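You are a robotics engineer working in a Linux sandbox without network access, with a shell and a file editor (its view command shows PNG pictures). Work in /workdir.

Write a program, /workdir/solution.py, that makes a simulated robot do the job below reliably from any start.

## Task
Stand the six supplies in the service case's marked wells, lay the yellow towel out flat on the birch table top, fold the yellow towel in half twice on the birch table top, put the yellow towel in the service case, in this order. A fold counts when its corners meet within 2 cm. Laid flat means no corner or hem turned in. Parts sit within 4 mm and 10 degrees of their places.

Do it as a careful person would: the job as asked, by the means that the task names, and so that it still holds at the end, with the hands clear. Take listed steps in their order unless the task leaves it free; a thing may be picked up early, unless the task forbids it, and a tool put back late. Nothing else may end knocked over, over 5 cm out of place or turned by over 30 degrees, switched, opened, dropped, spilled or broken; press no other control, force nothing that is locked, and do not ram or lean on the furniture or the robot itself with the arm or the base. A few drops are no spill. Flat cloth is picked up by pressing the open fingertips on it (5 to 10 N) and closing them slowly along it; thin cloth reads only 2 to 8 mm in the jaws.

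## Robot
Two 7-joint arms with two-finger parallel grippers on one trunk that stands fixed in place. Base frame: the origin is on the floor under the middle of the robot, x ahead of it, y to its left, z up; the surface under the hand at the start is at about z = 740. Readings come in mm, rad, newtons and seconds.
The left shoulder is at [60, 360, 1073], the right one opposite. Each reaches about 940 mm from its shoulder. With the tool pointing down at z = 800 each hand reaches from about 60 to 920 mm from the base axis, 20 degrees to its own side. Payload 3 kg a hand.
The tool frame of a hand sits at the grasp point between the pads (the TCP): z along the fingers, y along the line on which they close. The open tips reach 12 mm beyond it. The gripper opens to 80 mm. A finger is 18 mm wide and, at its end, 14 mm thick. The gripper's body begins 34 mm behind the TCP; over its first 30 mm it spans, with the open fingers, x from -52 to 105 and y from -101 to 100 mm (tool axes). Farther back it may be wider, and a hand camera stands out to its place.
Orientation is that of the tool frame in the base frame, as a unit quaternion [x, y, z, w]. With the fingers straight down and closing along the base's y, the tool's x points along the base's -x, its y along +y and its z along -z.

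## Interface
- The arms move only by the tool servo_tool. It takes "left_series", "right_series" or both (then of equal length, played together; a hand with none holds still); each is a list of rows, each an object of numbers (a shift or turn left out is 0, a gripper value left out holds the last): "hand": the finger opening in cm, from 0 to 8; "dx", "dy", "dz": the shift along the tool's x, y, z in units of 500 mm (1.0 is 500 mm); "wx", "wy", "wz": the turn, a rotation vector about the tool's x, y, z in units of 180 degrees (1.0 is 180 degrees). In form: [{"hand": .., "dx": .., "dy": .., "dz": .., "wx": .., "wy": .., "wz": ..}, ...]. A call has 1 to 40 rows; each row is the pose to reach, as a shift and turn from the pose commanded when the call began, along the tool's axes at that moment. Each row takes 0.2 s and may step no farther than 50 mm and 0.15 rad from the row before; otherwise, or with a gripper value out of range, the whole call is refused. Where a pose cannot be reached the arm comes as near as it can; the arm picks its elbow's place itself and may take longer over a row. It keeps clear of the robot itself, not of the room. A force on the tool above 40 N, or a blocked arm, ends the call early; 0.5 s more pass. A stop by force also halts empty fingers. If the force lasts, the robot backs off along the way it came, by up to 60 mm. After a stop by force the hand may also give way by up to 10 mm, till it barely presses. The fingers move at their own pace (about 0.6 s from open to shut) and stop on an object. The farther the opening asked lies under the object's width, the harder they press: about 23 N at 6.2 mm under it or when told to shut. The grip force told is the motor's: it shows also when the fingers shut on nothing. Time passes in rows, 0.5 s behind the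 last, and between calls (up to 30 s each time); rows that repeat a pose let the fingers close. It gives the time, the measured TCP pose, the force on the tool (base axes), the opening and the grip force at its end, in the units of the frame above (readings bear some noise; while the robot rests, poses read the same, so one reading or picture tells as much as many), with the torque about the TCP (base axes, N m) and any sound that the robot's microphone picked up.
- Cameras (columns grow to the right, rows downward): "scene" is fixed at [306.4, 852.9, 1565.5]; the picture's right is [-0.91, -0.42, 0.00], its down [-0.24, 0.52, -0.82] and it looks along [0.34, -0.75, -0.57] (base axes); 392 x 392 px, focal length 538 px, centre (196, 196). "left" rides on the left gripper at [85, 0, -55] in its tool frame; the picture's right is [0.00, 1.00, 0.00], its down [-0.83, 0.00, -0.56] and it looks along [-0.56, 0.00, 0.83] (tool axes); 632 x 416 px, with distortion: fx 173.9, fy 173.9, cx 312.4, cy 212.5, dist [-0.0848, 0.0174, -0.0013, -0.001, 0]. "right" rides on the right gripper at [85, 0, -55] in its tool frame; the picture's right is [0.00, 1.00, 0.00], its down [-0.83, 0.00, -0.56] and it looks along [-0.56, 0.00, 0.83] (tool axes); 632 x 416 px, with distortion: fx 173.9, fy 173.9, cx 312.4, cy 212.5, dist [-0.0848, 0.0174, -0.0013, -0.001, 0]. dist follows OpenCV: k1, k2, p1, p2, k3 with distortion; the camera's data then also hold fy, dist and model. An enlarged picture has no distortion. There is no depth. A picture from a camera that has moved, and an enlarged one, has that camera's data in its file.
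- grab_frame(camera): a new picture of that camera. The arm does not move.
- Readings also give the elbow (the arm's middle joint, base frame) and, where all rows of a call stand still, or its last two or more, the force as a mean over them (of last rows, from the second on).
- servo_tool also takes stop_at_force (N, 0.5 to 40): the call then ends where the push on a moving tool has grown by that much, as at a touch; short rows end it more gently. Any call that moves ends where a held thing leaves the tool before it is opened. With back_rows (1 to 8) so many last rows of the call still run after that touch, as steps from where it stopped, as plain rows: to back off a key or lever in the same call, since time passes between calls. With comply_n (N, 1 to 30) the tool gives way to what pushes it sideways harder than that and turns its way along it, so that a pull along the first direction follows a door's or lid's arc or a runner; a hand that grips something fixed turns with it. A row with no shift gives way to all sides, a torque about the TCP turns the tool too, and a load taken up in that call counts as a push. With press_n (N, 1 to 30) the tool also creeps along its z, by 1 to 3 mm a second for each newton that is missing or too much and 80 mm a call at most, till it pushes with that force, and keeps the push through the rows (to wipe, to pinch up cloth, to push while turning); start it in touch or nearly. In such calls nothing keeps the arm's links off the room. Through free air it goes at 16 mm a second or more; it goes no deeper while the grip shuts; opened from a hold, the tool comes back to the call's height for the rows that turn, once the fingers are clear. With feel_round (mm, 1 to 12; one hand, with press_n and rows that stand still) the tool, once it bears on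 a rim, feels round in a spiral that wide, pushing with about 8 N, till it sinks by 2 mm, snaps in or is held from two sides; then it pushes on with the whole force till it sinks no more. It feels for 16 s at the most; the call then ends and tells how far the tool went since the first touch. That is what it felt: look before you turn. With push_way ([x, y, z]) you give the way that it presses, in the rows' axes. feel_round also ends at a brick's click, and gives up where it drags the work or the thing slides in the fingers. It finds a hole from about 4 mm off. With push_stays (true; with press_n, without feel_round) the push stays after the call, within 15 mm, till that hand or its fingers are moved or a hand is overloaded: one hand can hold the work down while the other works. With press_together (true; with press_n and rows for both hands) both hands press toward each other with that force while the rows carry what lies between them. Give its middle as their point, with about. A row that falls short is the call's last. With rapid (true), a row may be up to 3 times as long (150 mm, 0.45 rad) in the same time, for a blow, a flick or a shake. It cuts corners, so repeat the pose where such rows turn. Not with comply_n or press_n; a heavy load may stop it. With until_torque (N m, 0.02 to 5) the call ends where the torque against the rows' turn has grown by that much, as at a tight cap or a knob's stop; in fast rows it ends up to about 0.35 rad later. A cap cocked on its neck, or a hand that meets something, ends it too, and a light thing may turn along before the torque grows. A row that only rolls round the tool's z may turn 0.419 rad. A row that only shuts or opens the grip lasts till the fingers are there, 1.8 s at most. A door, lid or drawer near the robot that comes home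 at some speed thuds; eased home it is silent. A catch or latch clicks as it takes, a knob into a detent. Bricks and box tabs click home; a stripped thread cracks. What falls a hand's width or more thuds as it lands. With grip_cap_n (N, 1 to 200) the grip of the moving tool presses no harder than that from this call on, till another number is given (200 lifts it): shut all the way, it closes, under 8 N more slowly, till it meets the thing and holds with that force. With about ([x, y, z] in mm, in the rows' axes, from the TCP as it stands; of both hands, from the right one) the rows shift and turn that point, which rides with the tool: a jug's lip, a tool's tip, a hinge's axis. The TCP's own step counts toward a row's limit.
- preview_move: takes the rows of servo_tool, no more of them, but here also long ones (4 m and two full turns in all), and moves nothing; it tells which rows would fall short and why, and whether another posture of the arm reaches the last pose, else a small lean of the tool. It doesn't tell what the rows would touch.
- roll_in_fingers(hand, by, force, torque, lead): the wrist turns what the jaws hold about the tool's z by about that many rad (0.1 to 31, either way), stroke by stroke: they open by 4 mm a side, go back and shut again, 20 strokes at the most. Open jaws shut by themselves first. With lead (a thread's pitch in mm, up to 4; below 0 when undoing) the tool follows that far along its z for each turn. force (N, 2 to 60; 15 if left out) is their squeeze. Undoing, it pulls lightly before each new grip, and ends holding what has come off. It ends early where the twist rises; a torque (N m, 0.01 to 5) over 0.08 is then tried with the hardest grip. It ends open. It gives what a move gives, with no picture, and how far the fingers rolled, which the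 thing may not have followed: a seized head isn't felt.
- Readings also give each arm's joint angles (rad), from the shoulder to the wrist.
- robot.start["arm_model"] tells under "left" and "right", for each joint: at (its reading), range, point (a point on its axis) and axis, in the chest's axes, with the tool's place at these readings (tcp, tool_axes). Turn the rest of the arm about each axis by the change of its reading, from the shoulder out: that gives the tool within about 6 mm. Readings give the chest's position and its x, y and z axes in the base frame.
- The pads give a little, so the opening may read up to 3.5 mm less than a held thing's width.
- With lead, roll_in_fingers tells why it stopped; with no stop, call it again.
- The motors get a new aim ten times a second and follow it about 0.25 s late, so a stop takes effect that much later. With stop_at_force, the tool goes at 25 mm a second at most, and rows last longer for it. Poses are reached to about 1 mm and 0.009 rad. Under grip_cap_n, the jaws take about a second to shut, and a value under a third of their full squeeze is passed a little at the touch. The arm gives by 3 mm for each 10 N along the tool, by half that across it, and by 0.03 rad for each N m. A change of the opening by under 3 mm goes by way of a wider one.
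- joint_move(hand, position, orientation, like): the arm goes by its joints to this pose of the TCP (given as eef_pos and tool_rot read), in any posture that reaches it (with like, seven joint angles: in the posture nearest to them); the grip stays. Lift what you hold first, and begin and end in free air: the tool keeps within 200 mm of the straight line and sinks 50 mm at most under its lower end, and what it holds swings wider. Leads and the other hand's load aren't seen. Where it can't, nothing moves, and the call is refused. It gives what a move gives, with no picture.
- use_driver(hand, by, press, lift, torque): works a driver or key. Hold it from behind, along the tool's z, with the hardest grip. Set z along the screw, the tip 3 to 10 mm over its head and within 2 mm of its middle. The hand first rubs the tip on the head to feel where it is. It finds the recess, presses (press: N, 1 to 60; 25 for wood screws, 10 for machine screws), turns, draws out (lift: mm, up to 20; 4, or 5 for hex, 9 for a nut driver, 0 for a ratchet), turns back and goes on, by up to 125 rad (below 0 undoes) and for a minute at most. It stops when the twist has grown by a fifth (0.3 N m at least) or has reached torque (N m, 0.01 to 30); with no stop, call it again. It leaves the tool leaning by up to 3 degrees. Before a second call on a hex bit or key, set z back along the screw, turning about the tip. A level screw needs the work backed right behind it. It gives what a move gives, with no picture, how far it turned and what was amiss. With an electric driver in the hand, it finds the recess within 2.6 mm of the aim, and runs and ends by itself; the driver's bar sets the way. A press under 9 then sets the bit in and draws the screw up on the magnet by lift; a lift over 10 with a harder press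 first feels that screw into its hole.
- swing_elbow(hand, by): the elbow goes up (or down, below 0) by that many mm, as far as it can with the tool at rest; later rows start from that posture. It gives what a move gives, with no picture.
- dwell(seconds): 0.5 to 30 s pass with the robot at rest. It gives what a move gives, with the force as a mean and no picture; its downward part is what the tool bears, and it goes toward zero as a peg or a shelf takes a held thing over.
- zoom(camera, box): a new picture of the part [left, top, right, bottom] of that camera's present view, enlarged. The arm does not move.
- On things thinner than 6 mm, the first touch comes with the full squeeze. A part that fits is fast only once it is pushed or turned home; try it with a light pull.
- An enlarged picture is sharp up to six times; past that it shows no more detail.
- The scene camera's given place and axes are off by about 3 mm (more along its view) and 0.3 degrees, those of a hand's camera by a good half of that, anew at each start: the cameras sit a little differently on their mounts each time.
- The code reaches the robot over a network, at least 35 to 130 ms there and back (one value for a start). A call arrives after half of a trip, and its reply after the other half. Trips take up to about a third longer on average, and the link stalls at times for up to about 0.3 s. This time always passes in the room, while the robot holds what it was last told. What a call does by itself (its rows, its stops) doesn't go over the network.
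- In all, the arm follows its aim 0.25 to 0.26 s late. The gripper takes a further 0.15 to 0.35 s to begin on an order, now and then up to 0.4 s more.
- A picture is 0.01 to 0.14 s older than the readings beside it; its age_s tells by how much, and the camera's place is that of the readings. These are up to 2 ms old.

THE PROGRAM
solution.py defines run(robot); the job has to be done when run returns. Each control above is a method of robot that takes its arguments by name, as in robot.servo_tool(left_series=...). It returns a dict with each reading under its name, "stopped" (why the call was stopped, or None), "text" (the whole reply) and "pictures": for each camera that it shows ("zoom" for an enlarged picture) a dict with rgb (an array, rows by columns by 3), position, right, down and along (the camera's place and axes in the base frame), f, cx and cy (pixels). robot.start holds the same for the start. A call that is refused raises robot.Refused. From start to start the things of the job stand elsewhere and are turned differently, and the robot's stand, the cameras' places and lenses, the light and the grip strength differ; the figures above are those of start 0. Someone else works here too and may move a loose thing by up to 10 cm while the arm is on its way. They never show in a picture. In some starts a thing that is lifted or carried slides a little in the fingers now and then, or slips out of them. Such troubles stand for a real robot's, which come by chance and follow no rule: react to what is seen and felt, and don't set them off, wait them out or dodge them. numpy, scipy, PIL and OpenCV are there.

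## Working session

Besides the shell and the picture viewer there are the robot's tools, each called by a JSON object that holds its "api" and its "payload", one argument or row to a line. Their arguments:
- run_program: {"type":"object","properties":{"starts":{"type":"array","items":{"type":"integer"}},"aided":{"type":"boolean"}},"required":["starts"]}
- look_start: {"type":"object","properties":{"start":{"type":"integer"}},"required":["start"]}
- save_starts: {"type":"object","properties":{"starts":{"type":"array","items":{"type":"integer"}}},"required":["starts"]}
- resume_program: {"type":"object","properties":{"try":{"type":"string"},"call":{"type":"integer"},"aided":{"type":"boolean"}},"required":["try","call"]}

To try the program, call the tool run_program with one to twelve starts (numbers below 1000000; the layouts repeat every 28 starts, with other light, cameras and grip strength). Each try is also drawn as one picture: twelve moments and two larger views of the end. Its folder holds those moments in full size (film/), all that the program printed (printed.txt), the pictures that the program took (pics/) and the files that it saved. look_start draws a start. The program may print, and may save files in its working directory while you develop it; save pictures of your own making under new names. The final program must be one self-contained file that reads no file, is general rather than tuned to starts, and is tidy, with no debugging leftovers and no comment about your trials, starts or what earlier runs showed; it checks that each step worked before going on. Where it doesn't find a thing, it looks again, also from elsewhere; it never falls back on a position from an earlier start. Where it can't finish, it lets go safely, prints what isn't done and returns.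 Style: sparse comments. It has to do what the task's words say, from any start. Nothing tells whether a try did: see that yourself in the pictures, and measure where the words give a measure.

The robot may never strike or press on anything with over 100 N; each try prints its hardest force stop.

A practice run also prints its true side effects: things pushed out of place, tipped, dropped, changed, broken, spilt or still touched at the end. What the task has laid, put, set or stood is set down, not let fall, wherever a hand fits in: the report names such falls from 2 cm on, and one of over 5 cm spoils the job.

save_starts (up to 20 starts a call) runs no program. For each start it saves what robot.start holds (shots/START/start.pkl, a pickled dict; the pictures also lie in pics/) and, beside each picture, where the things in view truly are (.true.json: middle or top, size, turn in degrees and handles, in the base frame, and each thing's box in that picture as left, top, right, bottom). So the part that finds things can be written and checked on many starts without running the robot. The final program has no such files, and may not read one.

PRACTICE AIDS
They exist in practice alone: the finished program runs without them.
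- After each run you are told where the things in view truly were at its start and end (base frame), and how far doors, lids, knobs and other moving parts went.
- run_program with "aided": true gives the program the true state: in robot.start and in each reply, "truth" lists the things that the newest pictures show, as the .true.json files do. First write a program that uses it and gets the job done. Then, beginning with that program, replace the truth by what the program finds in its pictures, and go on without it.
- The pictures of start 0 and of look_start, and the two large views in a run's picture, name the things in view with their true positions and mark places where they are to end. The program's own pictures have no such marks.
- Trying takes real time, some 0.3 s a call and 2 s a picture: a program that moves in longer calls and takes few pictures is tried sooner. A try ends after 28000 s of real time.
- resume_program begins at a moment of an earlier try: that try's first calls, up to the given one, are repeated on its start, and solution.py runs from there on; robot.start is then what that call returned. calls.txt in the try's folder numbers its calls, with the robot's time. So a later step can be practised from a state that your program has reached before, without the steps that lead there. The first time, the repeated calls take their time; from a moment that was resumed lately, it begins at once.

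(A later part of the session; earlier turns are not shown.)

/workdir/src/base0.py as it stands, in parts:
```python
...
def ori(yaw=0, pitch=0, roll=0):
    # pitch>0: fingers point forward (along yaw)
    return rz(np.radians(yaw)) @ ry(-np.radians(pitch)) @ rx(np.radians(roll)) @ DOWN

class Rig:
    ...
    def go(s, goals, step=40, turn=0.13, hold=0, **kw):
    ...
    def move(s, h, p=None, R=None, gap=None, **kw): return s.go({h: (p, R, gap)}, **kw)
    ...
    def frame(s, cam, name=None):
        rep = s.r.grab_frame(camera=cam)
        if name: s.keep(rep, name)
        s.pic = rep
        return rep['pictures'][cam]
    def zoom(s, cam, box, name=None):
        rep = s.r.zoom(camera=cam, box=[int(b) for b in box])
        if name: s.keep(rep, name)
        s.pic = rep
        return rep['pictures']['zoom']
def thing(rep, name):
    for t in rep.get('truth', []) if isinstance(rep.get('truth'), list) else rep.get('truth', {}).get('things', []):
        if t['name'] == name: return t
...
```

```bash
cd /workdir; ls runs/002_start2 runs/002_start2/pics; cat runs/002_start2/calls.txt | cut -c1-200; grep -v -E "^(left_|chest|right_(elbow|joint|moment|tool_rot))" runs/002_start2/printed.txt | cut -c1-700 | head -60
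```

```text
runs/002_start2:
calls.txt
film
film.png
l0.pkl
l1.pkl
l2.pkl
l3.pkl
pics
printed.txt
r0.pkl
r1.pkl
r2.pkl
r3.pkl
s1.pkl
solution.py

runs/002_start2/pics:
000_left.json
000_left.png
000_right.json
000_right.png
000_scene.json
000_scene.png
002_left.json
002_left.png
003_zoom.json
003_zoom.png
004_right.json
004_right.png
005_zoom.json
005_zoom.png
006_zoom.json
006_zoom.png
007_zoom.json
007_zoom.png
015_left.json
015_left.png
016_zoom.json
016_zoom.png
017_right.json
017_right.png
1 1.7 s servo_tool
2 1.8 s grab_frame
3 1.9 s zoom
4 2.0 s grab_frame
5 2.1 s zoom
6 2.3 s zoom
7 2.4 s zoom
8 4.0 s servo_tool
9 8.0 s servo_tool
10 10.2 s servo_tool
11 12.0 s servo_tool
12 15.8 s servo_tool
13 15.9 s grab_frame
14 16.0 s zoom
15 16.1 s grab_frame
<class 'list'>
{'name': 'yellow towel', 'centre': [572.0, -133.0, 759.0], 'corners': [[466.0, -158.0, 741.0], [604.0, -211.0, 757.0], [688.0, -130.0, 744.0], [514.0, -4.0, 741.0]], 'top_z': 802.0, 'own_corners': [[688.0, -130.0, 744.0], [641.0, -169.0, 741.0], [538.0, -218.0, 741.0], [514.0, -4.0, 741.0]], 'lies_open': 0.29}
1.0054655075073242 time_s: 1.7
right_eef_pos: [611.6, -133.4, 950.0]
right_wrist_force: [0.1, -0.2, -0.1]
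right_finger_gap: 79.9
right_grasp_force: 0.0
left joints allow a turn about the tool's z of: [4.363, -1.92]
right joints allow a turn about the tool's z of: [1.92, -4.538]
1.0947461128234863 taken ['stopped', 'text', 'taken', 'truth', 'pictures']
3.36 times; it has an f, cx and cy of its own {'position': array([ 560. ,  239.3, 1029.4]), 'right': array([0.0012, 1.    , 0.0035]), 'down': array([ 0.9692, -0.002 ,  0.2463]), 'along': array([ 0.2463,  0.0032, -0.9692]), 'f': 584.1, 'cx': 316.7, 'cy': 251.0, 'age_s': 0.043, 'rgb': (415, 632, 3)}
{'position': array([ 563.9, -132.8, 1040.6]), 'right': array([ 0.0021,  1.    , -0.003 ]), 'down': array([ 0.9972, -0.0019,  0.0746]), 'along': array([ 0.0746, -0.0031, -0.9972]), 'f': 341.3, 'cx': 316.1, 'cy': 233.9, 'age_s': 0.039, 'rgb': (415, 632, 3)}
{'position': array([ 564. , -132.8, 1040.6]), 'right': array([ 0.0021,  1.    , -0.0029]), 'down': array([ 0.9972, -0.0019,  0.0747]), 'along': array([ 0.0747, -0.0031, -0.9972]), 'f': 764.3, 'cx': 576.4, 'cy': 522.7, 'age_s': 0.049, 'rgb': (415, 632, 3)}
{'position': array([ 467.6,   -9.8, 1708.9]), 'right': array([-0.0059, -1.    ,  0.    ]), 'down': array([-0.9835,  0.0058, -0.181 ]), 'along': array([ 0.181 , -0.0011, -0.9835]), 'f': 1338.1, 'cx': 44.8, 'cy': 100.8, 'age_s': 0.068, 'rgb': (392, 392, 3)}
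4.028843402862549 None
corner [ 688. -130.  744.]
  stopped: stopped in row 9 (right hand): the force on the tool changed by as much as was asked; the commanded pose now lies on the row's line, as far along as the tool got
time_s: 8.0
right_eef_pos: [669.8, -129.3, 753.5]
right_wrist_force: [0.2, -0.4, 0.2]
right_finger_gap: 40.0
right_grasp_force: 0.0
right joints allow a turn about the tool's z of: [2.269, -4.538]
stopped in row 9 (right hand): the force on the tool changed by as much as was asked; the commanded pose now lies on the row's line, as far along as the tool got
time_s: 10.2
right_eef_pos: [670.8, -129.3, 752.2]
right_wrist_force: [-0.4, 1.0, 1.3]
right_mean force: [-0.81, 0.42, 6.46]
right_finger_gap: 30.0
right_grasp_force: 0.0
right joints allow a turn about the tool's z of: [2.269, -4.538]
stops so far: 1, the hardest at 40 N
stopped in row 4 (right hand): the force on the tool passed its limit at 40 N (the readings are from after the stop); the commanded pose is now the measured one
time_s: 12.0
right_eef_pos: [669.4, -129.6, 899.1]
right_wrist_force: [0.6, 0.2, 0.2]
right_finger_gap: 30.0
right_grasp_force: 0.0
right joints allow a turn about the tool's z of: [2.269, -4.538]
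stops so far: 1, the hardest at 40 N
time_s: 15.8
right_eef_pos: [549.3, -150.0, 1250.7]
right_wrist_force: [-0.1, 0.0, -0.8]
right_finger_gap: 30.0
right_grasp_force: 0.0
left joints allow a turn about the tool's z of: [1.222, -4.189]
right joints allow a turn about the tool's z of: [1.571, -4.014]
stops so far: 1, the hardest at 40 N
{'name': 'yellow towel', 'centre': [572.0, -133.0, 759.0], 'corners': [[464.0, -143.0, 741.0], [537.0, -218.0, 741.0], [683.0, -137.0, 744.0], [514.0, -4.0, 741.0]], 'top_z': 802.0, 'own_corners': [[683.0, -137.0, 744.0], [642.0, -169.0, 741.0], [537.0, -218.0, 741.0], [514.0, -4.0, 741.0]], 'lies_open': 0.29}
{'name': 'yellow towel', 'centre': [572.0, -133.0, 759.0], 'corners': [[464.0, -143.0, 741.0], [537.0, -218.0, 741.0], [683.0, -137.0, 744.0], [514.0, -4.0, 741.0]], 'top_z': 802.0, 'own_corners': [[683.0, -137.0, 744.0], [642.0, -169.0, 741.0], [537.0, -218.0, 741.0], [514.0, -4.0, 741.0]], 'lies_open': 0.29}
{'name': 'yellow towel', 'centre': [572.0, -133.0, 759.0], 'corners': [[464.0, -143.0, 741.0], [537.0, -218.0, 741.0], [683.0, -137.0, 744.0], [514.0, -4.0, 741.0]], 'top_z': 802.0, 'own_corners': [[683.0, -137.0, 744.0], [642.0, -169.0, 741.0], [537.0, -218.0, 741.0], [514.0, -4.0, 741.0]], 'lies_open': 0.29}
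19.80559253692627
```

```bash
cd /workdir; cat > mont.py <<'E'
import sys,cv2,numpy as np
def mont(files,out,cols=2,w=632,h=416,label=True):
    ims=[]
    for f in files:
        im=cv2.imread(f) if isinstance(f,str) else f
        s=min(w/im.shape[1],h/im.shape[0]); im=cv2.resize(im,None,fx=s,fy=s,interpolation=cv2.INTER_AREA if s<1 else cv2.INTER_CUBIC)
        o=np.zeros((h,w,3),np.uint8); o[:im.shape[0],:im.shape[1]]=im[:h,:w]
        if label and isinstance(f,str): cv2.putText(o,f.split('/')[-1][:-4],(3,13),0,.45,(0,255,0),1)
        ims.append(o)
    while len(ims)%cols: ims.append(np.zeros((h,w,3),np.uint8))
    cv2.imwrite(out,np.vstack([np.hstack(ims[i:i+cols]) for i in range(0,len(ims),cols)]))
if __name__=='__main__':
    mont(sys.argv[5:],sys.argv[1],int(sys.argv[2]),int(sys.argv[3]),int(sys.argv[4]))
E
python3 mont.py v/a.png 2 632 416 runs/002_start2/pics/00[2-7]*.png
```

```text
(no output)
```

View /workdir/v/a.png

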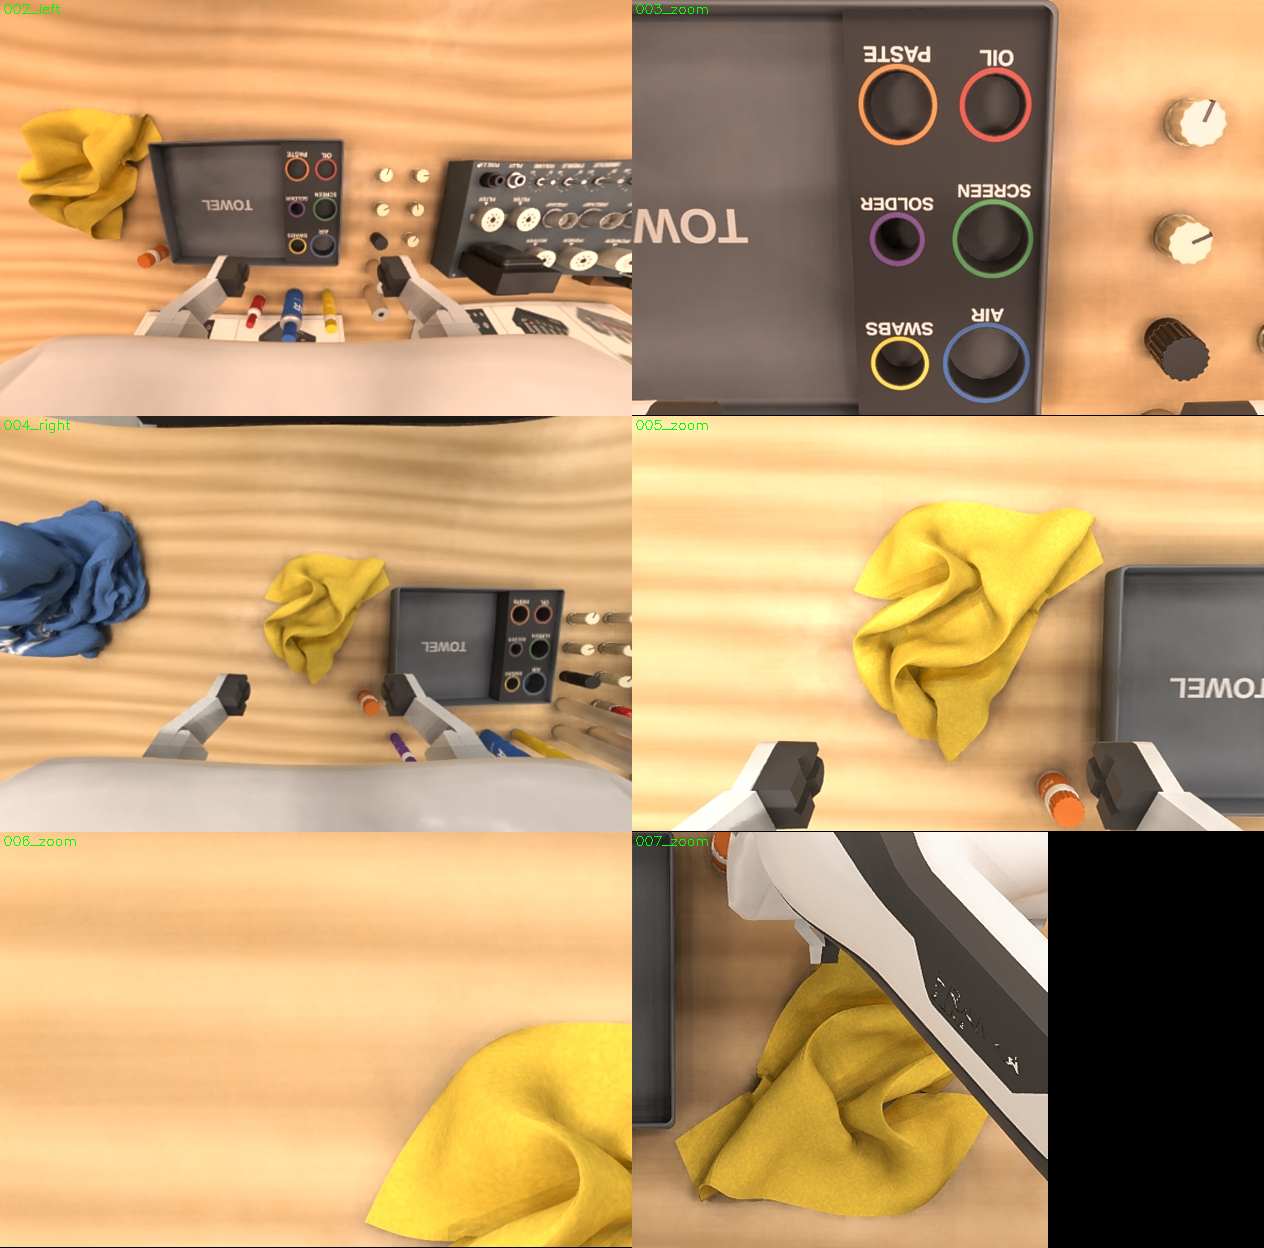

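```bash
cd /workdir; cat >> src/base0.py <<'E'
_log = open('log.txt', 'w')
_print = print
def print(*a):
    _print(*a, file=_log, flush=True)
def brief(r, h):
    return f"t={r['time_s']} p={r[h+'_eef_pos']} F={r[h+'_wrist_force']} mF={r.get(h+'_mean force')} gap={r[h+'_finger_gap']} gf={r[h+'_grasp_force']} {r['stopped'] or ''} {r.get('sound','')}"
def tws(rep):
    t = thing(rep, 'yellow towel')
    return t and f"c={t['centre']} own={[[int(a) for a in k] for k in t['own_corners']]} open={t['lies_open']} top={t['top_z']}"
E
cat > src/e1.py <<'E'
def run(robot):
    g = Rig(robot)
    tw = thing(robot.start, 'yellow towel')
    c = np.array(tw['centre'])
    k = np.array(tw['own_corners']); k = k[np.argmax(np.linalg.norm(k[:, :2] - c[:2], axis=1) + 0.3 * k[:, 0])]
    k[:2] += 18 * (c - k)[:2] / np.linalg.norm((c - k)[:2])
    h = 'right'
    # bare table
    g.move(h, [400, -200, 770], ori(), 40)
    for z in (754, 753, 752, 751, 750):
        r = g.move(h, [400, -200, z], hold=2); print(z, brief(r, h))
    r = g.move(h, gap=0, hold=2); print(brief(r, h))
    r = g.move(h, [400, -200, 850]); print(brief(r, h))
    g.go({h: ([k[0], k[1], 850], ori(), 40), 'left': ([600, 150, 900], ori(-90, 25), 80)})
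    r = g.move(h, [k[0], k[1], 758]); print(brief(r, h))
    r = g.move(h, hold=5, press_n=6); print(brief(r, h))
    g.zoom('right', [212, 200, 412, 340])
    r = g.move(h, gap=0, hold=0, grip_cap_n=60); print(brief(r, h))
    g.zoom('right', [212, 200, 412, 340])
    r = g.move('right', [k[0], k[1], 900], step=25); print(brief(r, h), tws(r))
    r = g.go({'right': ([550, -150, 1250], None, None), 'left': ([520, 180, 1000], ori(-90, 56), 80)}, step=25); print(brief(r, h), tws(r))
    g.frame('left'); print(tws(g.pic))
    g.zoom('left', [190, 60, 440, 350]); print(tws(g.pic))
    g.frame('right'); print(tws(g.pic))
    robot.dwell(seconds=3)
    g.frame('scene'); print(tws(g.pic))
E
cat src/base0.py src/e1.py > solution.py
```

```text
(no output)
```

{"api": "run_program", "payload": {
  "starts": [2],
  "aided": true
}}

```text
start 2: the program ran to its end; ended at 28 s after 21 calls; force stops 2, the hardest at 40 N; side effects: call towel is still touched; picture: runs/003_start2/film.png
truly, at the start (base frame, mm): air duster can middle [805.0, 205.0, 789.0], turned -64.0 degrees; screen cleaner bottle middle [754.0, 69.0, 781.0], turned 169.0 degrees; foam swab tube middle [799.0, 270.0, 782.0], turned -26.0 degrees; thermal paste jar middle [711.0, -44.0, 763.0], turned -108.0 degrees; fan oil bottle middle [814.0, 135.0, 773.0], turned -86.0 degrees; solder coil tube middle [792.0, 16.0, 776.0], turned -65.0 degrees; yellow towel middle [572.0, -133.0, 759.0], its own corners [[688.0, -130.0, 744.0], [641.0, -169.0, 741.0], [538.0, -218.0, 741.0], [514.0, -4.0, 741.0]], 29% lying open; birch table top top [661.0, 65.0, 740.0], turned 90.0 degrees; service case top [621.0, 97.0, 747.0], turned 90.0 degrees; tube shield middle [739.0, 355.0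, 771.0], turned -90.0 degrees; service case middle [621.0, 140.0, 756.0], turned -90.0 degrees; fuse cap middle [683.0, 355.0, 753.0], turned -90.0 degrees; amplifier knob middle [627.0, 355.0, 749.0], turned -110.0 degrees; amplifier knob middle [571.0, 355.0, 749.0], turned -65.0 degrees; tube shield middle [795.0, 355.0, 771.0], turned -90.0 degrees; amplifier knob middle [627.0, 415.0, 749.0], turned -30.0 degrees
truly, at the end (base frame, mm): air duster can middle [805.0, 205.0, 789.0], turned -64.0 degrees; screen cleaner bottle middle [754.0, 69.0, 781.0], turned 169.0 degrees; foam swab tube middle [799.0, 270.0, 782.0], turned -26.0 degrees; thermal paste jar middle [711.0, -44.0, 763.0], turned -108.0 degrees; fan oil bottle middle [814.0, 135.0, 773.0], turned -86.0 degrees; solder coil tube middle [792.0, 16.0, 776.0], turned -65.0 degrees; yellow towel middle [522.0, -157.0, 1104.0], its own corners [[569.0, -152.0, 1240.0], [530.0, -142.0, 1109.0], [568.0, -124.0, 906.0], [542.0, -85.0, 1027.0]], 9% lying open; birch table top top [661.0, 65.0, 740.0], turned 90.0 degrees; service case top [621.0, 97.0, 747.0], turned 90.0 degrees; service case middle [621.0, 140.0, 756.0], turned -90.0 degrees; amplifier knob middle [571.0, 355.0, 749.0], turned -65.0 degrees; amplifier knob middle [627.0, 355.0, 749.0], turned -110.0 degrees; fuse cap middle [683.0, 355.0, 753.0], turned -90.0 degrees; amplifier knob middle [571.0, 415.0, 749.0], turned -130.0 degrees; tube shield middle [739.0, 355.0, 771.0], turned -90.0 degrees; amplifier knob middle [627.0, 415.0, 749.0], turned -30.0 degrees
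```

```bash
cd /workdir; d=$(ls -d runs/* | tail -1); cat $d/log.txt; python3 mont.py v/a.png 2 632 416 $(ls $d/pics/*.png | grep -v 000_)
```

```text
754 t=3.6 p=[400.4, -200.7, 754.3] F=[0.6, 0.4, -0.3] mF=[0.2, 0.11, 0.02] gap=40.0 gf=0.1  
753 t=4.8 p=[400.6, -200.7, 753.3] F=[-0.3, 0.3, 0.2] mF=[0.05, -0.1, -0.15] gap=40.0 gf=0.2  
752 t=6.0 p=[399.4, -199.6, 752.1] F=[-0.7, -0.1, 4.3] mF=[-0.18, 0.1, 2.03] gap=40.0 gf=0.1  
751 t=7.2 p=[399.5, -199.6, 752.1] F=[-0.3, 0.8, 5.8] mF=[-1.09, -0.55, 6.11] gap=40.0 gf=0.0  
750 t=8.4 p=[399.5, -199.6, 752.1] F=[-5.4, 2.0, 12.1] mF=[-5.29, 1.54, 12.12] gap=40.0 gf=0.1  
  stopped: stopped in row 1 (right hand): the force on the tool passed its limit at 40 N (the readings are from after the stop); the commanded pose is now the measured one
t=9.4 p=[400.5, -200.6, 752.6] F=[0.0, 0.1, 0.1] mF=[-5.94, 1.0, 14.8] gap=19.0 gf=5.4 stopped in row 1 (right hand): the force on the tool passed its limit at 40 N (the readings are from after the stop); the commanded pose is now the measured one 
t=10.6 p=[399.4, -199.4, 849.3] F=[-0.1, -0.5, 0.0] mF=None gap=26.2 gf=0.0  
t=15.0 p=[671.9, -130.5, 760.1] F=[0.5, -0.2, 0.2] mF=None gap=40.4 gf=0.1  
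t=16.8 p=[671.2, -130.3, 752.5] F=[-2.4, -1.6, 6.5] mF=[-1.64, -0.97, 3.68] gap=40.1 gf=0.1  
  stopped: stopped in row 1 (right hand): the force on the tool passed its limit at 40 N (the readings are from after the stop); the commanded pose is now the measured one
t=18.1 p=[671.6, -127.3, 752.4] F=[0.4, -1.1, 1.1] mF=[-2.83, -0.6, 6.62] gap=2.0 gf=39.7 stopped in row 1 (right hand): the force on the tool passed its limit at 40 N (the readings are from after the stop); the commanded pose is now the measured one 
t=20.2 p=[668.5, -129.4, 900.6] F=[0.5, 0.7, -0.7] mF=None gap=2.0 gf=40.1   c=[590.0, -128.0, 803.0] own=[[687, -129, 891], [651, -96, 771], [536, -217, 743], [518, -16, 741]] open=0.27 top=918.0
t=23.8 p=[549.7, -151.8, 1249.5] F=[0.9, -0.4, -0.1] mF=None gap=2.0 gf=40.2   c=[521.0, -159.0, 1104.0] own=[[568, -152, 1240], [527, -144, 1109], [565, -133, 905], [518, -76, 1027]] open=0.09 top=1268.0
c=[522.0, -159.0, 1104.0] own=[[568, -152, 1240], [529, -145, 1109], [563, -131, 905], [533, -80, 1027]] open=0.09 top=1268.0
c=[523.0, -158.0, 1104.0] own=[[568, -152, 1240], [530, -143, 1110], [565, -126, 906], [546, -85, 1028]] open=0.09 top=1268.0
c=[523.0, -156.0, 1104.0] own=[[568, -152, 1240], [531, -142, 1110], [568, -122, 906], [554, -92, 1027]] open=0.09 top=1268.0
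c=[522.0, -157.0, 1104.0] own=[[569, -152, 1240], [530, -142, 1109], [568, -124, 906], [542, -85, 1027]] open=0.09 top=1268.0
```

View /workdir/v/a.png

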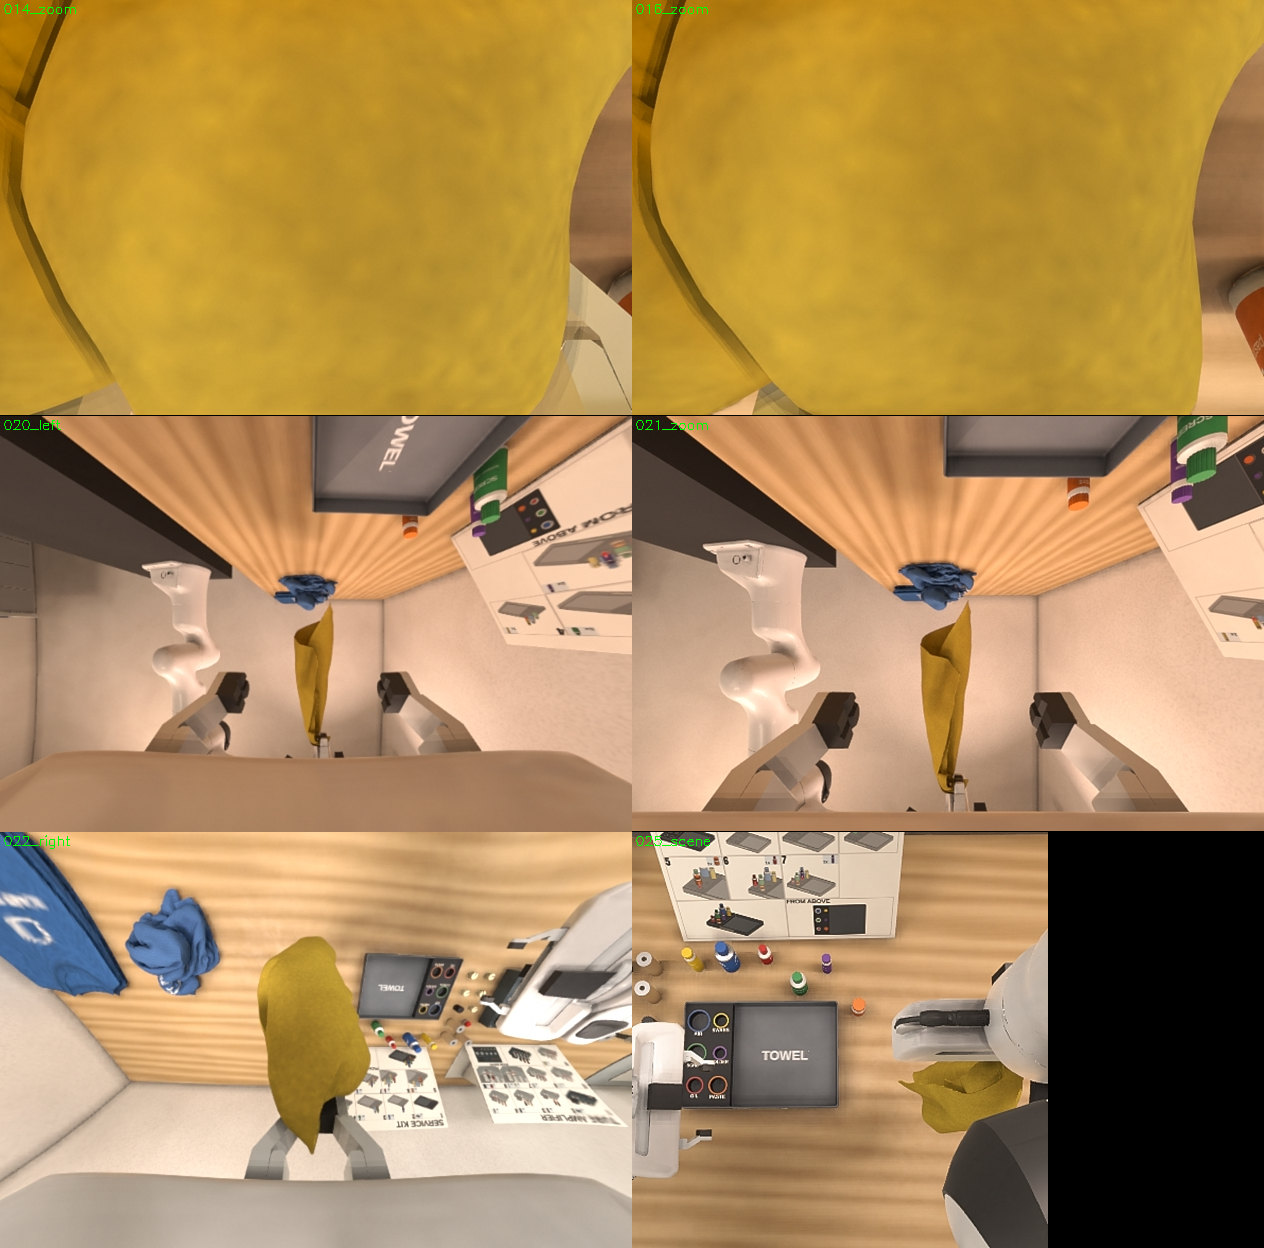

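```bash
cd /workdir; cat > src/e1.py <<'E'
def pinch(g, h, xy, R, gap=36, f=5, cap=4):
    g.move(h, [xy[0], xy[1], 830], R, gap)
    r = g.move(h, [xy[0], xy[1], 757])
    r = g.move(h, hold=6, press_n=f); print(' press', brief(r, h))
    r = g.last = g.r.servo_tool(**{h + '_series': [{'hand': 0}] * 12}, grip_cap_n=cap, press_n=f); print(' shut', brief(r, h))
    r = g.last = g.r.servo_tool(**{h + '_series': [{'hand': 0}] * 2}, grip_cap_n=200); print(' hard', brief(r, h))
def own(g): return np.array(thing(g.last, 'yellow towel')['own_corners'])
def run(robot):
    g = Rig(robot)
    h = 'right'
    for cap in (7, 4, 2):
        pinch(g, h, [400, -200], ori(), cap=cap)
        g.move(h, [400, -200, 800])
    g.move(h, [400, -200, 900])
    k = own(g)[2]
    pinch(g, h, k[:2] + [-8, 16], ori(60))
    r = g.move(h, [k[0], k[1], 800], step=20)
    r = g.move(h, [430, -250, 800], ori(30), step=20); print(tws(r))
    g.zoom('scene', [160, 170, 380, 390])
    k = own(g)[3]; c = np.array(thing(r, 'yellow towel')['centre'])
    d = (c - k)[:2]; d /= np.linalg.norm(d)
    g.move('left', [k[0], k[1], 950], ori(-60))
    pinch(g, 'left', k[:2] + 18 * d, ori(-60))
    g.move('left', [k[0], k[1], 800], step=20)
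    r = g.go({'left': ([430, -50, 1100], ori(-90), None), 'right': ([430, -290, 1100], ori(90), None)}, step=30); print(brief(r, 'left'), brief(r, 'right'), tws(r))
    for w in (255, 265, 275, 285, 295):
        r = g.move('right', [430, -50 - w, 1100], hold=3); print(w, brief(r, 'right'), tws(r))
        if abs(r['right_mean force'][1]) > 3: break
    g.frame('left'); g.frame('scene')
E
cat src/base0.py src/e1.py > solution.py
cat > last.sh <<'E'
cd /workdir; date; d=$(ls -d runs/* | tail -1); echo $d; cut -c1-${2:-260} $d/log.txt; python3 mont.py v/a.png ${1:-2} ${3:-632} ${4:-416} $(ls $d/pics/*.png | grep -v /000_)
E
```

```text
(no output)
```

{"api": "run_program", "payload": {
  "starts": [2],
  "aided": true
}}

```text
start 2: the program ran to its end; ended at 71 s after 42 calls; force stops 3, the hardest at 40 N; side effects: call towel is still touched; picture: runs/004_start2/film.png
truly, at the start (base frame, mm): air duster can middle [805.0, 205.0, 789.0], turned -64.0 degrees; screen cleaner bottle middle [754.0, 69.0, 781.0], turned 169.0 degrees; foam swab tube middle [799.0, 270.0, 782.0], turned -26.0 degrees; thermal paste jar middle [711.0, -44.0, 763.0], turned -108.0 degrees; fan oil bottle middle [814.0, 135.0, 773.0], turned -86.0 degrees; solder coil tube middle [792.0, 16.0, 776.0], turned -65.0 degrees; yellow towel middle [572.0, -133.0, 759.0], its own corners [[688.0, -130.0, 744.0], [641.0, -169.0, 741.0], [538.0, -218.0, 741.0], [514.0, -4.0, 741.0]], 29% lying open; birch table top top [661.0, 65.0, 740.0], turned 90.0 degrees; service case top [621.0, 97.0, 747.0], turned 90.0 degrees; tube shield middle [739.0, 355.0, 771.0], turned -90.0 degrees; service case middle [621.0, 140.0, 756.0], turned -90.0 degrees; fuse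 cap middle [683.0, 355.0, 753.0], turned -90.0 degrees; amplifier knob middle [627.0, 355.0, 749.0], turned -110.0 degrees; amplifier knob middle [571.0, 355.0, 749.0], turned -65.0 degrees; tube shield middle [795.0, 355.0, 771.0], turned -90.0 degrees; amplifier knob middle [627.0, 415.0, 749.0], turned -30.0 degrees
truly, at the end (base frame, mm): air duster can middle [805.0, 205.0, 789.0], turned -64.0 degrees; screen cleaner bottle middle [754.0, 69.0, 781.0], turned 169.0 degrees; foam swab tube middle [799.0, 270.0, 782.0], turned -26.0 degrees; thermal paste jar middle [711.0, -44.0, 763.0], turned -108.0 degrees; fan oil bottle middle [814.0, 135.0, 773.0], turned -86.0 degrees; solder coil tube middle [792.0, 16.0, 776.0], turned -65.0 degrees; yellow towel middle [429.0, -309.0, 899.0], its own corners [[444.0, -270.0, 741.0], [480.0, -329.0, 848.0], [430.0, -351.0, 1090.0], [399.0, -321.0, 812.0]], 10% lying open; birch table top top [661.0, 65.0, 740.0], turned 90.0 degrees; service case top [621.0, 96.0, 747.0], turned 90.0 degrees; blue t-shirt middle [506.0, -554.0, 781.0], its own corners (two of the hem, then the upper outer ends) [[370.0, -510.0, 742.0], [506.0, -536.0, 741.0], [420.0, -630.0, 743.0], [436.0, -475.0, 741.0]], the middle of its top edge [645.0, -562.0, 749.0], 13% lying open
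```

```bash
bash /workdir/last.sh 3 260 500 400
```

```text
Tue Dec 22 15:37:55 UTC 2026
runs/004_start2
 press t=5.2 p=[401.4, -201.8, 752.3] F=[-0.7, 0.3, 6.3] mF=[-0.5, -0.29, 2.91] gap=35.9 gf=0.0  
 shut t=8.6 p=[400.6, -201.9, 752.4] F=[0.2, -0.4, 0.3] mF=None gap=0.0 gf=0.1 stopped in row 1 (right hand): the force on the tool passed its limit at 40 N (the readings are from after the stop); the commanded pose is now the measured one 
 hard t=9.6 p=[400.8, -201.9, 752.5] F=[0.2, 0.3, -0.2] mF=[0.08, -0.19, -0.14] gap=0.0 gf=0.1  
 press t=14.9 p=[402.0, -198.4, 752.3] F=[-2.1, -1.0, 6.9] mF=[-0.61, -0.29, 3.08] gap=36.0 gf=0.1  
 shut t=15.9 p=[401.9, -198.7, 752.3] F=[-0.1, -0.1, -0.7] mF=None gap=35.1 gf=0.1 stopped in row 1 (right hand): the force on the tool passed its limit at 40 N (the readings are from after the stop); the commanded pose is now the measured one 
 hard t=17.3 p=[402.0, -198.7, 752.3] F=[0.5, 0.0, 0.4] mF=[0.09, -0.05, 0.03] gap=0.0 gf=30.9  
 press t=22.6 p=[400.1, -201.2, 752.3] F=[-1.2, -1.0, 5.2] mF=[-0.58, -0.07, 2.79] gap=35.9 gf=0.1  
 shut t=27.6 p=[399.3, -201.5, 752.3] F=[-0.5, -1.3, 7.8] mF=[-0.55, -0.67, 5.18] gap=0.0 gf=30.3  
 hard t=28.6 p=[399.3, -201.5, 752.3] F=[-0.3, -0.4, 6.8] mF=[-0.59, -0.99, 7.03] gap=0.0 gf=30.8  
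 press t=36.2 p=[530.6, -202.0, 753.8] F=[-1.6, -0.5, 5.9] mF=[-0.9, -0.18, 4.51] gap=36.2 gf=0.1  
 shut t=42.0 p=[530.3, -201.6, 753.8] F=[-0.9, -0.4, 6.5] mF=[-1.07, -0.24, 5.06] gap=2.6 gf=14.7  
 hard t=43.0 p=[530.2, -201.6, 753.9] F=[-1.9, -0.2, 7.3] mF=[-1.17, -0.66, 6.16] gap=2.6 gf=13.9  
c=[544.0, -164.0, 758.0] own=[[678, -170, 741], [613, -194, 741], [425, -254, 790], [497, -1, 741]] open=0.43 top=805.0
  stopped: stopped in row 2 (left hand): the force on the tool passed its limit at 40 N (the readings are from after the stop); the commanded pose is now the measured one
 press t=53.1 p=[501.4, -19.1, 784.8] F=[-1.6, 0.2, 3.4] mF=[-2.37, 0.51, 4.66] gap=36.3 gf=0.1  
 shut t=58.3 p=[501.8, -19.7, 757.7] F=[-0.5, 0.6, 0.3] mF=[0.19, -0.31, -0.06] gap=0.0 gf=8.9  
 hard t=59.3 p=[501.9, -19.6, 757.9] F=[0.3, -0.6, -0.5] mF=[0.13, 0.01, 0.11] gap=0.0 gf=9.3  
t=63.3 p=[431.2, -49.7, 1100.6] F=[0.7, -1.4, 0.1] mF=None gap=0.0 gf=9.1   t=63.3 p=[430.7, -290.8, 1099.9] F=[0.2, 0.8, 0.3] mF=None gap=2.7 gf=14.0   c=[429.0, -254.0, 899.0] own=[[468, -198, 741], [443, -324, 852], [431, -298, 1090], [417, -291, 812]] open
255 t=64.7 p=[430.5, -304.5, 1100.0] F=[-0.3, -0.9, -0.1] mF=[-0.36, -0.36, -0.43] gap=2.7 gf=14.0   c=[429.0, -267.0, 898.0] own=[[446, -230, 741], [478, -283, 847], [431, -311, 1090], [400, -281, 811]] open=0.1 top=1096.0
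265 t=66.1 p=[429.4, -313.6, 1100.5] F=[0.3, -1.1, -0.5] mF=[-0.16, -0.2, -0.29] gap=2.7 gf=14.0   c=[428.0, -277.0, 899.0] own=[[445, -236, 741], [480, -295, 847], [430, -321, 1090], [400, -295, 812]] open=0.1 top=1097.0
275 t=67.5 p=[429.2, -326.2, 1099.2] F=[-0.3, -0.6, -0.9] mF=[-0.03, -0.43, -0.64] gap=2.7 gf=14.2   c=[429.0, -290.0, 897.0] own=[[443, -250, 741], [478, -306, 846], [430, -333, 1089], [400, -306, 811]] open=0.1 top=1096.0
285 t=68.9 p=[429.8, -335.7, 1099.6] F=[-0.9, 0.5, 0.0] mF=[0.28, -0.04, -0.19] gap=2.7 gf=14.4   c=[429.0, -299.0, 898.0] own=[[443, -258, 741], [479, -315, 847], [430, -343, 1090], [401, -315, 811]] open=0.1 top=1096.0
295 t=70.3 p=[430.0, -344.1, 1100.5] F=[-0.8, -0.2, -0.7] mF=[-0.06, -0.2, -0.23] gap=2.7 gf=14.3   c=[429.0, -308.0, 899.0] own=[[443, -269, 741], [480, -324, 847], [430, -351, 1090], [401, -324, 812]] open=0.1 top=1097.0
```

View /workdir/v/a.png

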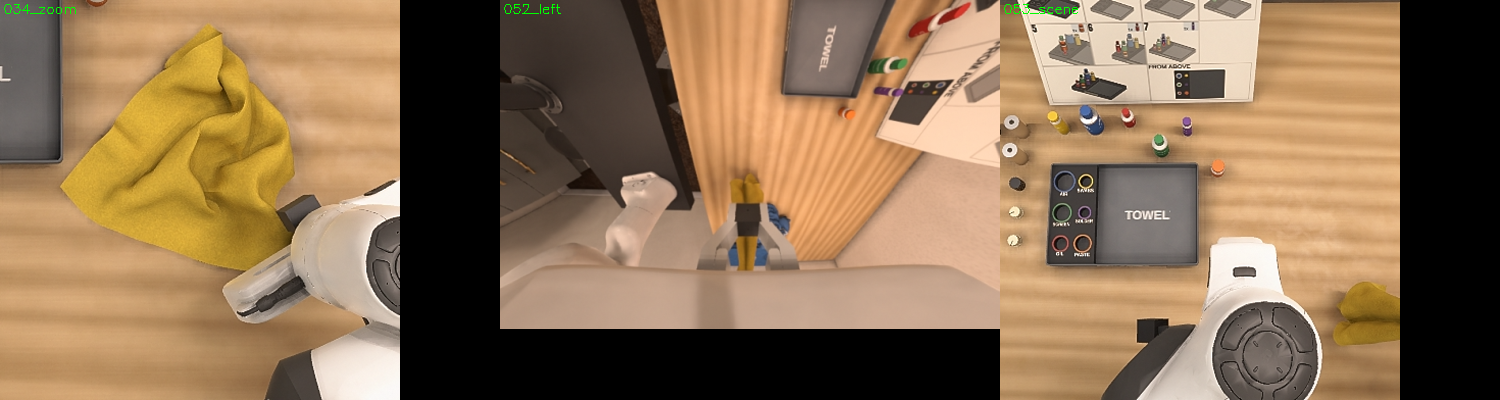

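```bash
cd /workdir; sed -n 24,30p runs/004_start2/calls.txt; cat > src/e1.py <<'E'
def pinch(g, h, xy, R, gap=36, f=5, cap=2):
    g.move(h, [xy[0], xy[1], 830], R, gap, grip_cap_n=200)
    r = g.move(h, [xy[0], xy[1], 757])
    r = g.move(h, hold=6, press_n=f); print(' press', brief(r, h))
    r = g.last = g.r.servo_tool(**{h + '_series': [{'hand': 0}] * 10}, grip_cap_n=cap, press_n=f); print(' shut', brief(r, h))
    r = g.move(h, [xy[0], xy[1], 760], grip_cap_n=200, hold=3); print(' hard', brief(r, h))
def own(g): return np.array(thing(g.last, 'yellow towel')['own_corners'])
def run(robot):
    g = Rig(robot)
    r = g.move('right', [380, -300, 800], step=20); print(tws(r))
    k = own(g)[3]; c = np.array(thing(r, 'yellow towel')['centre'])
    d = (c - k)[:2]; d /= np.linalg.norm(d)
    g.move('left', [k[0], k[1], 950], ori(-90))
    pinch(g, 'left', k[:2] + 20 * d, ori(-90))
    g.move('left', [k[0], k[1] - 25, 800], step=20)
    r = g.go({'left': ([430, -70, 1100], ori(-90), None), 'right': ([430, -310, 1100], ori(90), None)}, step=30); print(brief(r, 'left'), brief(r, 'right')); print(tws(r))
    for w in (255, 265, 270, 275, 280, 285, 290, 295):
        r = g.move('right', [430, -70 - w, 1100], hold=3); print(w, brief(r, 'right')); print(tws(r))
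        if abs(r['right_mean force'][1]) > 3: break
    w -= 10
    g.frame('left'); g.frame('scene')
    def both(x, z, **kw):
        r = g.go({'left': ([x, -70, z], None, None), 'right': ([x, -70 - w, z], None, None)}, **kw); print(tws(r))
    both(640, 1070, step=20)
    both(620, 1010, step=20)
    both(340, 770, step=20)
    both(330, 756, step=10)
    g.zoom('scene', [160, 170, 380, 390])
    g.go({'left': (None, None, 36), 'right': (None, None, 36)})
    both(330, 850, step=20)
    r = g.go({'left': ([400, 200, 1000], ori(), None), 'right': ([500, -200, 1000], ori(0, -30), 80)}); print(tws(r))
    g.zoom('right', [172, 100, 452, 320])
E
cat src/base0.py src/e1.py > solution.py
```

```text
24 43.0 s servo_tool
25 44.2 s servo_tool
26 46.0 s servo_tool
27 46.1 s zoom
28 48.5 s servo_tool
29 49.9 s servo_tool
30 51.0 s servo_tool
```

{"api": "resume_program", "payload": {
  "try": "004_start2",
  "call": 27,
  "aided": true
}}

```text
start 2: the program ran to its end; ended at 93 s after 28 calls; force stops 2, the hardest at 40 N; side effects: none; picture: runs/005_start2/film.png
truly, at the start (base frame, mm): air duster can middle [805.0, 205.0, 789.0], turned -64.0 degrees; screen cleaner bottle middle [754.0, 69.0, 781.0], turned 169.0 degrees; foam swab tube middle [799.0, 270.0, 782.0], turned -26.0 degrees; thermal paste jar middle [711.0, -44.0, 763.0], turned -108.0 degrees; fan oil bottle middle [814.0, 135.0, 773.0], turned -86.0 degrees; solder coil tube middle [792.0, 16.0, 776.0], turned -65.0 degrees; yellow towel middle [572.0, -133.0, 759.0], its own corners [[688.0, -130.0, 744.0], [641.0, -169.0, 741.0], [538.0, -218.0, 741.0], [514.0, -4.0, 741.0]], 29% lying open; birch table top top [661.0, 65.0, 740.0], turned 90.0 degrees; service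 case top [621.0, 97.0, 747.0], turned 90.0 degrees; tube shield middle [739.0, 355.0, 771.0], turned -90.0 degrees; service case middle [621.0, 140.0, 756.0], turned -90.0 degrees; fuse cap middle [683.0, 355.0, 753.0], turned -90.0 degrees; amplifier knob middle [627.0, 355.0, 749.0], turned -110.0 degrees; amplifier knob middle [571.0, 355.0, 749.0], turned -65.0 degrees; tube shield middle [795.0, 355.0, 771.0], turned -90.0 degrees; amplifier knob middle [627.0, 415.0, 749.0], turned -30.0 degrees
truly, at the end (base frame, mm): air duster can middle [805.0, 205.0, 789.0], turned -64.0 degrees; screen cleaner bottle middle [754.0, 69.0, 781.0], turned 169.0 degrees; foam swab tube middle [799.0, 270.0, 782.0], turned -26.0 degrees; thermal paste jar middle [711.0, -44.0, 763.0], turned -108.0 degrees; fan oil bottle middle [814.0, 135.0, 773.0], turned -86.0 degrees; solder coil tube middle [792.0, 16.0, 776.0], turned -65.0 degrees; yellow towel middle [505.0, -321.0, 750.0], its own corners [[516.0, -316.0, 741.0], [571.0, -364.0, 768.0], [322.0, -371.0, 754.0], [564.0, -298.0, 741.0]], 29% lying open; birch table top top [661.0, 65.0, 740.0], turned 90.0 degrees; service case top [621.0, 97.0, 747.0], turned 90.0 degrees; service case middle [621.0, 140.0, 756.0], turned -90.0 degrees; amplifier knob middle [571.0, 355.0, 749.0], turned -65.0 degrees; amplifier knob middle [571.0, 415.0, 749.0], turned -130.0 degrees; amplifier knob middle [627.0, 355.0, 749.0], turned -110.0 degrees; amplifier knob middle [627.0, 415.0, 749.0], turned -30.0 degrees; fuse cap middle [683.0, 355.0, 753.0], turned -90.0 degrees; blue t-shirt middle [506.0, -554.0, 781.0], its own corners (two of the hem, then the upper outer ends) [[370.0, -510.0, 742.0], [506.0, -536.0, 741.0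], [420.0, -630.0, 743.0], [436.0, -475.0, 741.0]], the middle of its top edge [645.0, -562.0, 749.0], 13% lying open
```

```bash
bash /workdir/last.sh 2 260
```

```text
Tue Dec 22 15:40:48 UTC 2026
runs/005_start2
c=[519.0, -187.0, 756.0] own=[[666, -187, 742], [604, -204, 741], [375, -303, 790], [445, -30, 741]] open=0.49 top=803.0
 press t=55.1 p=[453.5, -47.7, 753.9] F=[-1.3, 0.0, 4.9] mF=[-0.8, 0.51, 3.82] gap=36.3 gf=0.0  
 shut t=59.0 p=[453.5, -47.7, 753.9] F=[0.6, -0.9, 6.1] mF=[0.22, 0.17, 5.09] gap=10.3 gf=1.6  
  stopped: stopped in row 3 (left hand): the held thing left the tool; the commanded pose is now the measured one
 hard t=60.1 p=[453.4, -48.4, 757.2] F=[-0.7, -0.3, 0.8] mF=[0.01, 0.14, 0.0] gap=0.5 gf=0.2 stopped in row 3 (left hand): the held thing left the tool; the commanded pose is now the measured one 
t=64.1 p=[430.0, -71.4, 1101.2] F=[-0.2, -0.1, 0.1] mF=None gap=0.5 gf=0.1   t=64.1 p=[431.9, -308.3, 1101.1] F=[-0.2, -0.4, 0.0] mF=None gap=2.6 gf=13.8  
c=[434.0, -273.0, 899.0] own=[[456, -228, 741], [430, -334, 852], [432, -315, 1091], [401, -246, 809]] open=0.1 top=1097.0
255 t=65.5 p=[428.6, -324.4, 1100.3] F=[0.0, 0.1, -0.4] mF=[-0.2, -0.22, -0.29] gap=2.6 gf=14.3  
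c=[431.0, -292.0, 899.0] own=[[434, -252, 741], [452, -347, 850], [429, -332, 1090], [396, -278, 807]] open=0.1 top=1097.0
265 t=66.9 p=[429.6, -335.7, 1098.7] F=[0.3, 0.6, -0.1] mF=[-0.11, 0.05, -0.53] gap=2.6 gf=13.6  
c=[430.0, -302.0, 897.0] own=[[429, -259, 741], [459, -351, 848], [430, -343, 1089], [391, -294, 806]] open=0.11 top=1095.0
270 t=68.3 p=[429.7, -341.0, 1099.8] F=[0.2, 0.3, -1.8] mF=[0.18, -0.27, -0.09] gap=2.6 gf=13.7  
c=[431.0, -307.0, 898.0] own=[[429, -261, 741], [457, -357, 849], [430, -348, 1089], [391, -299, 807]] open=0.11 top=1096.0
275 t=69.7 p=[430.2, -344.5, 1099.9] F=[0.0, -0.4, -0.4] mF=[0.17, 0.07, -0.27] gap=2.6 gf=14.1  
c=[431.0, -310.0, 898.0] own=[[428, -264, 741], [458, -360, 849], [430, -352, 1090], [391, -304, 808]] open=0.11 top=1096.0
280 t=71.1 p=[430.2, -350.0, 1100.0] F=[0.3, 0.2, 0.4] mF=[-0.07, -0.45, 0.0] gap=2.6 gf=14.1  
c=[431.0, -315.0, 898.0] own=[[427, -270, 741], [457, -365, 849], [430, -357, 1090], [391, -307, 807]] open=0.11 top=1096.0
285 t=72.5 p=[429.3, -355.0, 1099.8] F=[1.1, -0.2, 0.5] mF=[-0.05, 0.04, -0.22] gap=2.6 gf=13.7  
c=[430.0, -320.0, 898.0] own=[[426, -275, 741], [456, -370, 848], [429, -362, 1090], [391, -313, 807]] open=0.11 top=1096.0
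290 t=74.0 p=[430.4, -360.7, 1100.4] F=[-0.1, 0.3, -0.6] mF=[0.09, -0.11, -0.2] gap=2.6 gf=14.0  
c=[430.0, -326.0, 899.0] own=[[424, -282, 741], [457, -376, 849], [431, -368, 1090], [390, -319, 808]] open=0.11 top=1097.0
295 t=75.3 p=[430.7, -364.9, 1099.7] F=[0.0, 0.1, -0.2] mF=[0.31, 0.45, -0.33] gap=2.6 gf=13.6  
c=[431.0, -330.0, 898.0] own=[[424, -284, 741], [457, -380, 848], [431, -372, 1090], [391, -323, 807]] open=0.11 top=1096.0
c=[627.0, -326.0, 870.0] own=[[516, -314, 741], [678, -370, 821], [640, -361, 1060], [605, -315, 777]] open=0.16 top=1066.0
c=[612.0, -331.0, 822.0] own=[[517, -315, 741], [646, -373, 758], [620, -363, 999], [576, -300, 741]] open=0.16 top=1006.0
c=[511.0, -322.0, 752.0] own=[[515, -316, 741], [587, -360, 773], [339, -363, 761], [568, -299, 741]] open=0.28 top=797.0
c=[505.0, -321.0, 750.0] own=[[515, -316, 741], [571, -364, 768], [330, -362, 747], [564, -298, 741]] open=0.29 top=788.0
c=[505.0, -321.0, 750.0] own=[[516, -316, 741], [571, -364, 768], [322, -371, 754], [564, -298, 741]] open=0.29 top=787.0
c=[505.0, -321.0, 750.0] own=[[516, -316, 741], [571, -364, 768], [322, -371, 754], [564, -298, 741]] open=0.29 top=787.0
```

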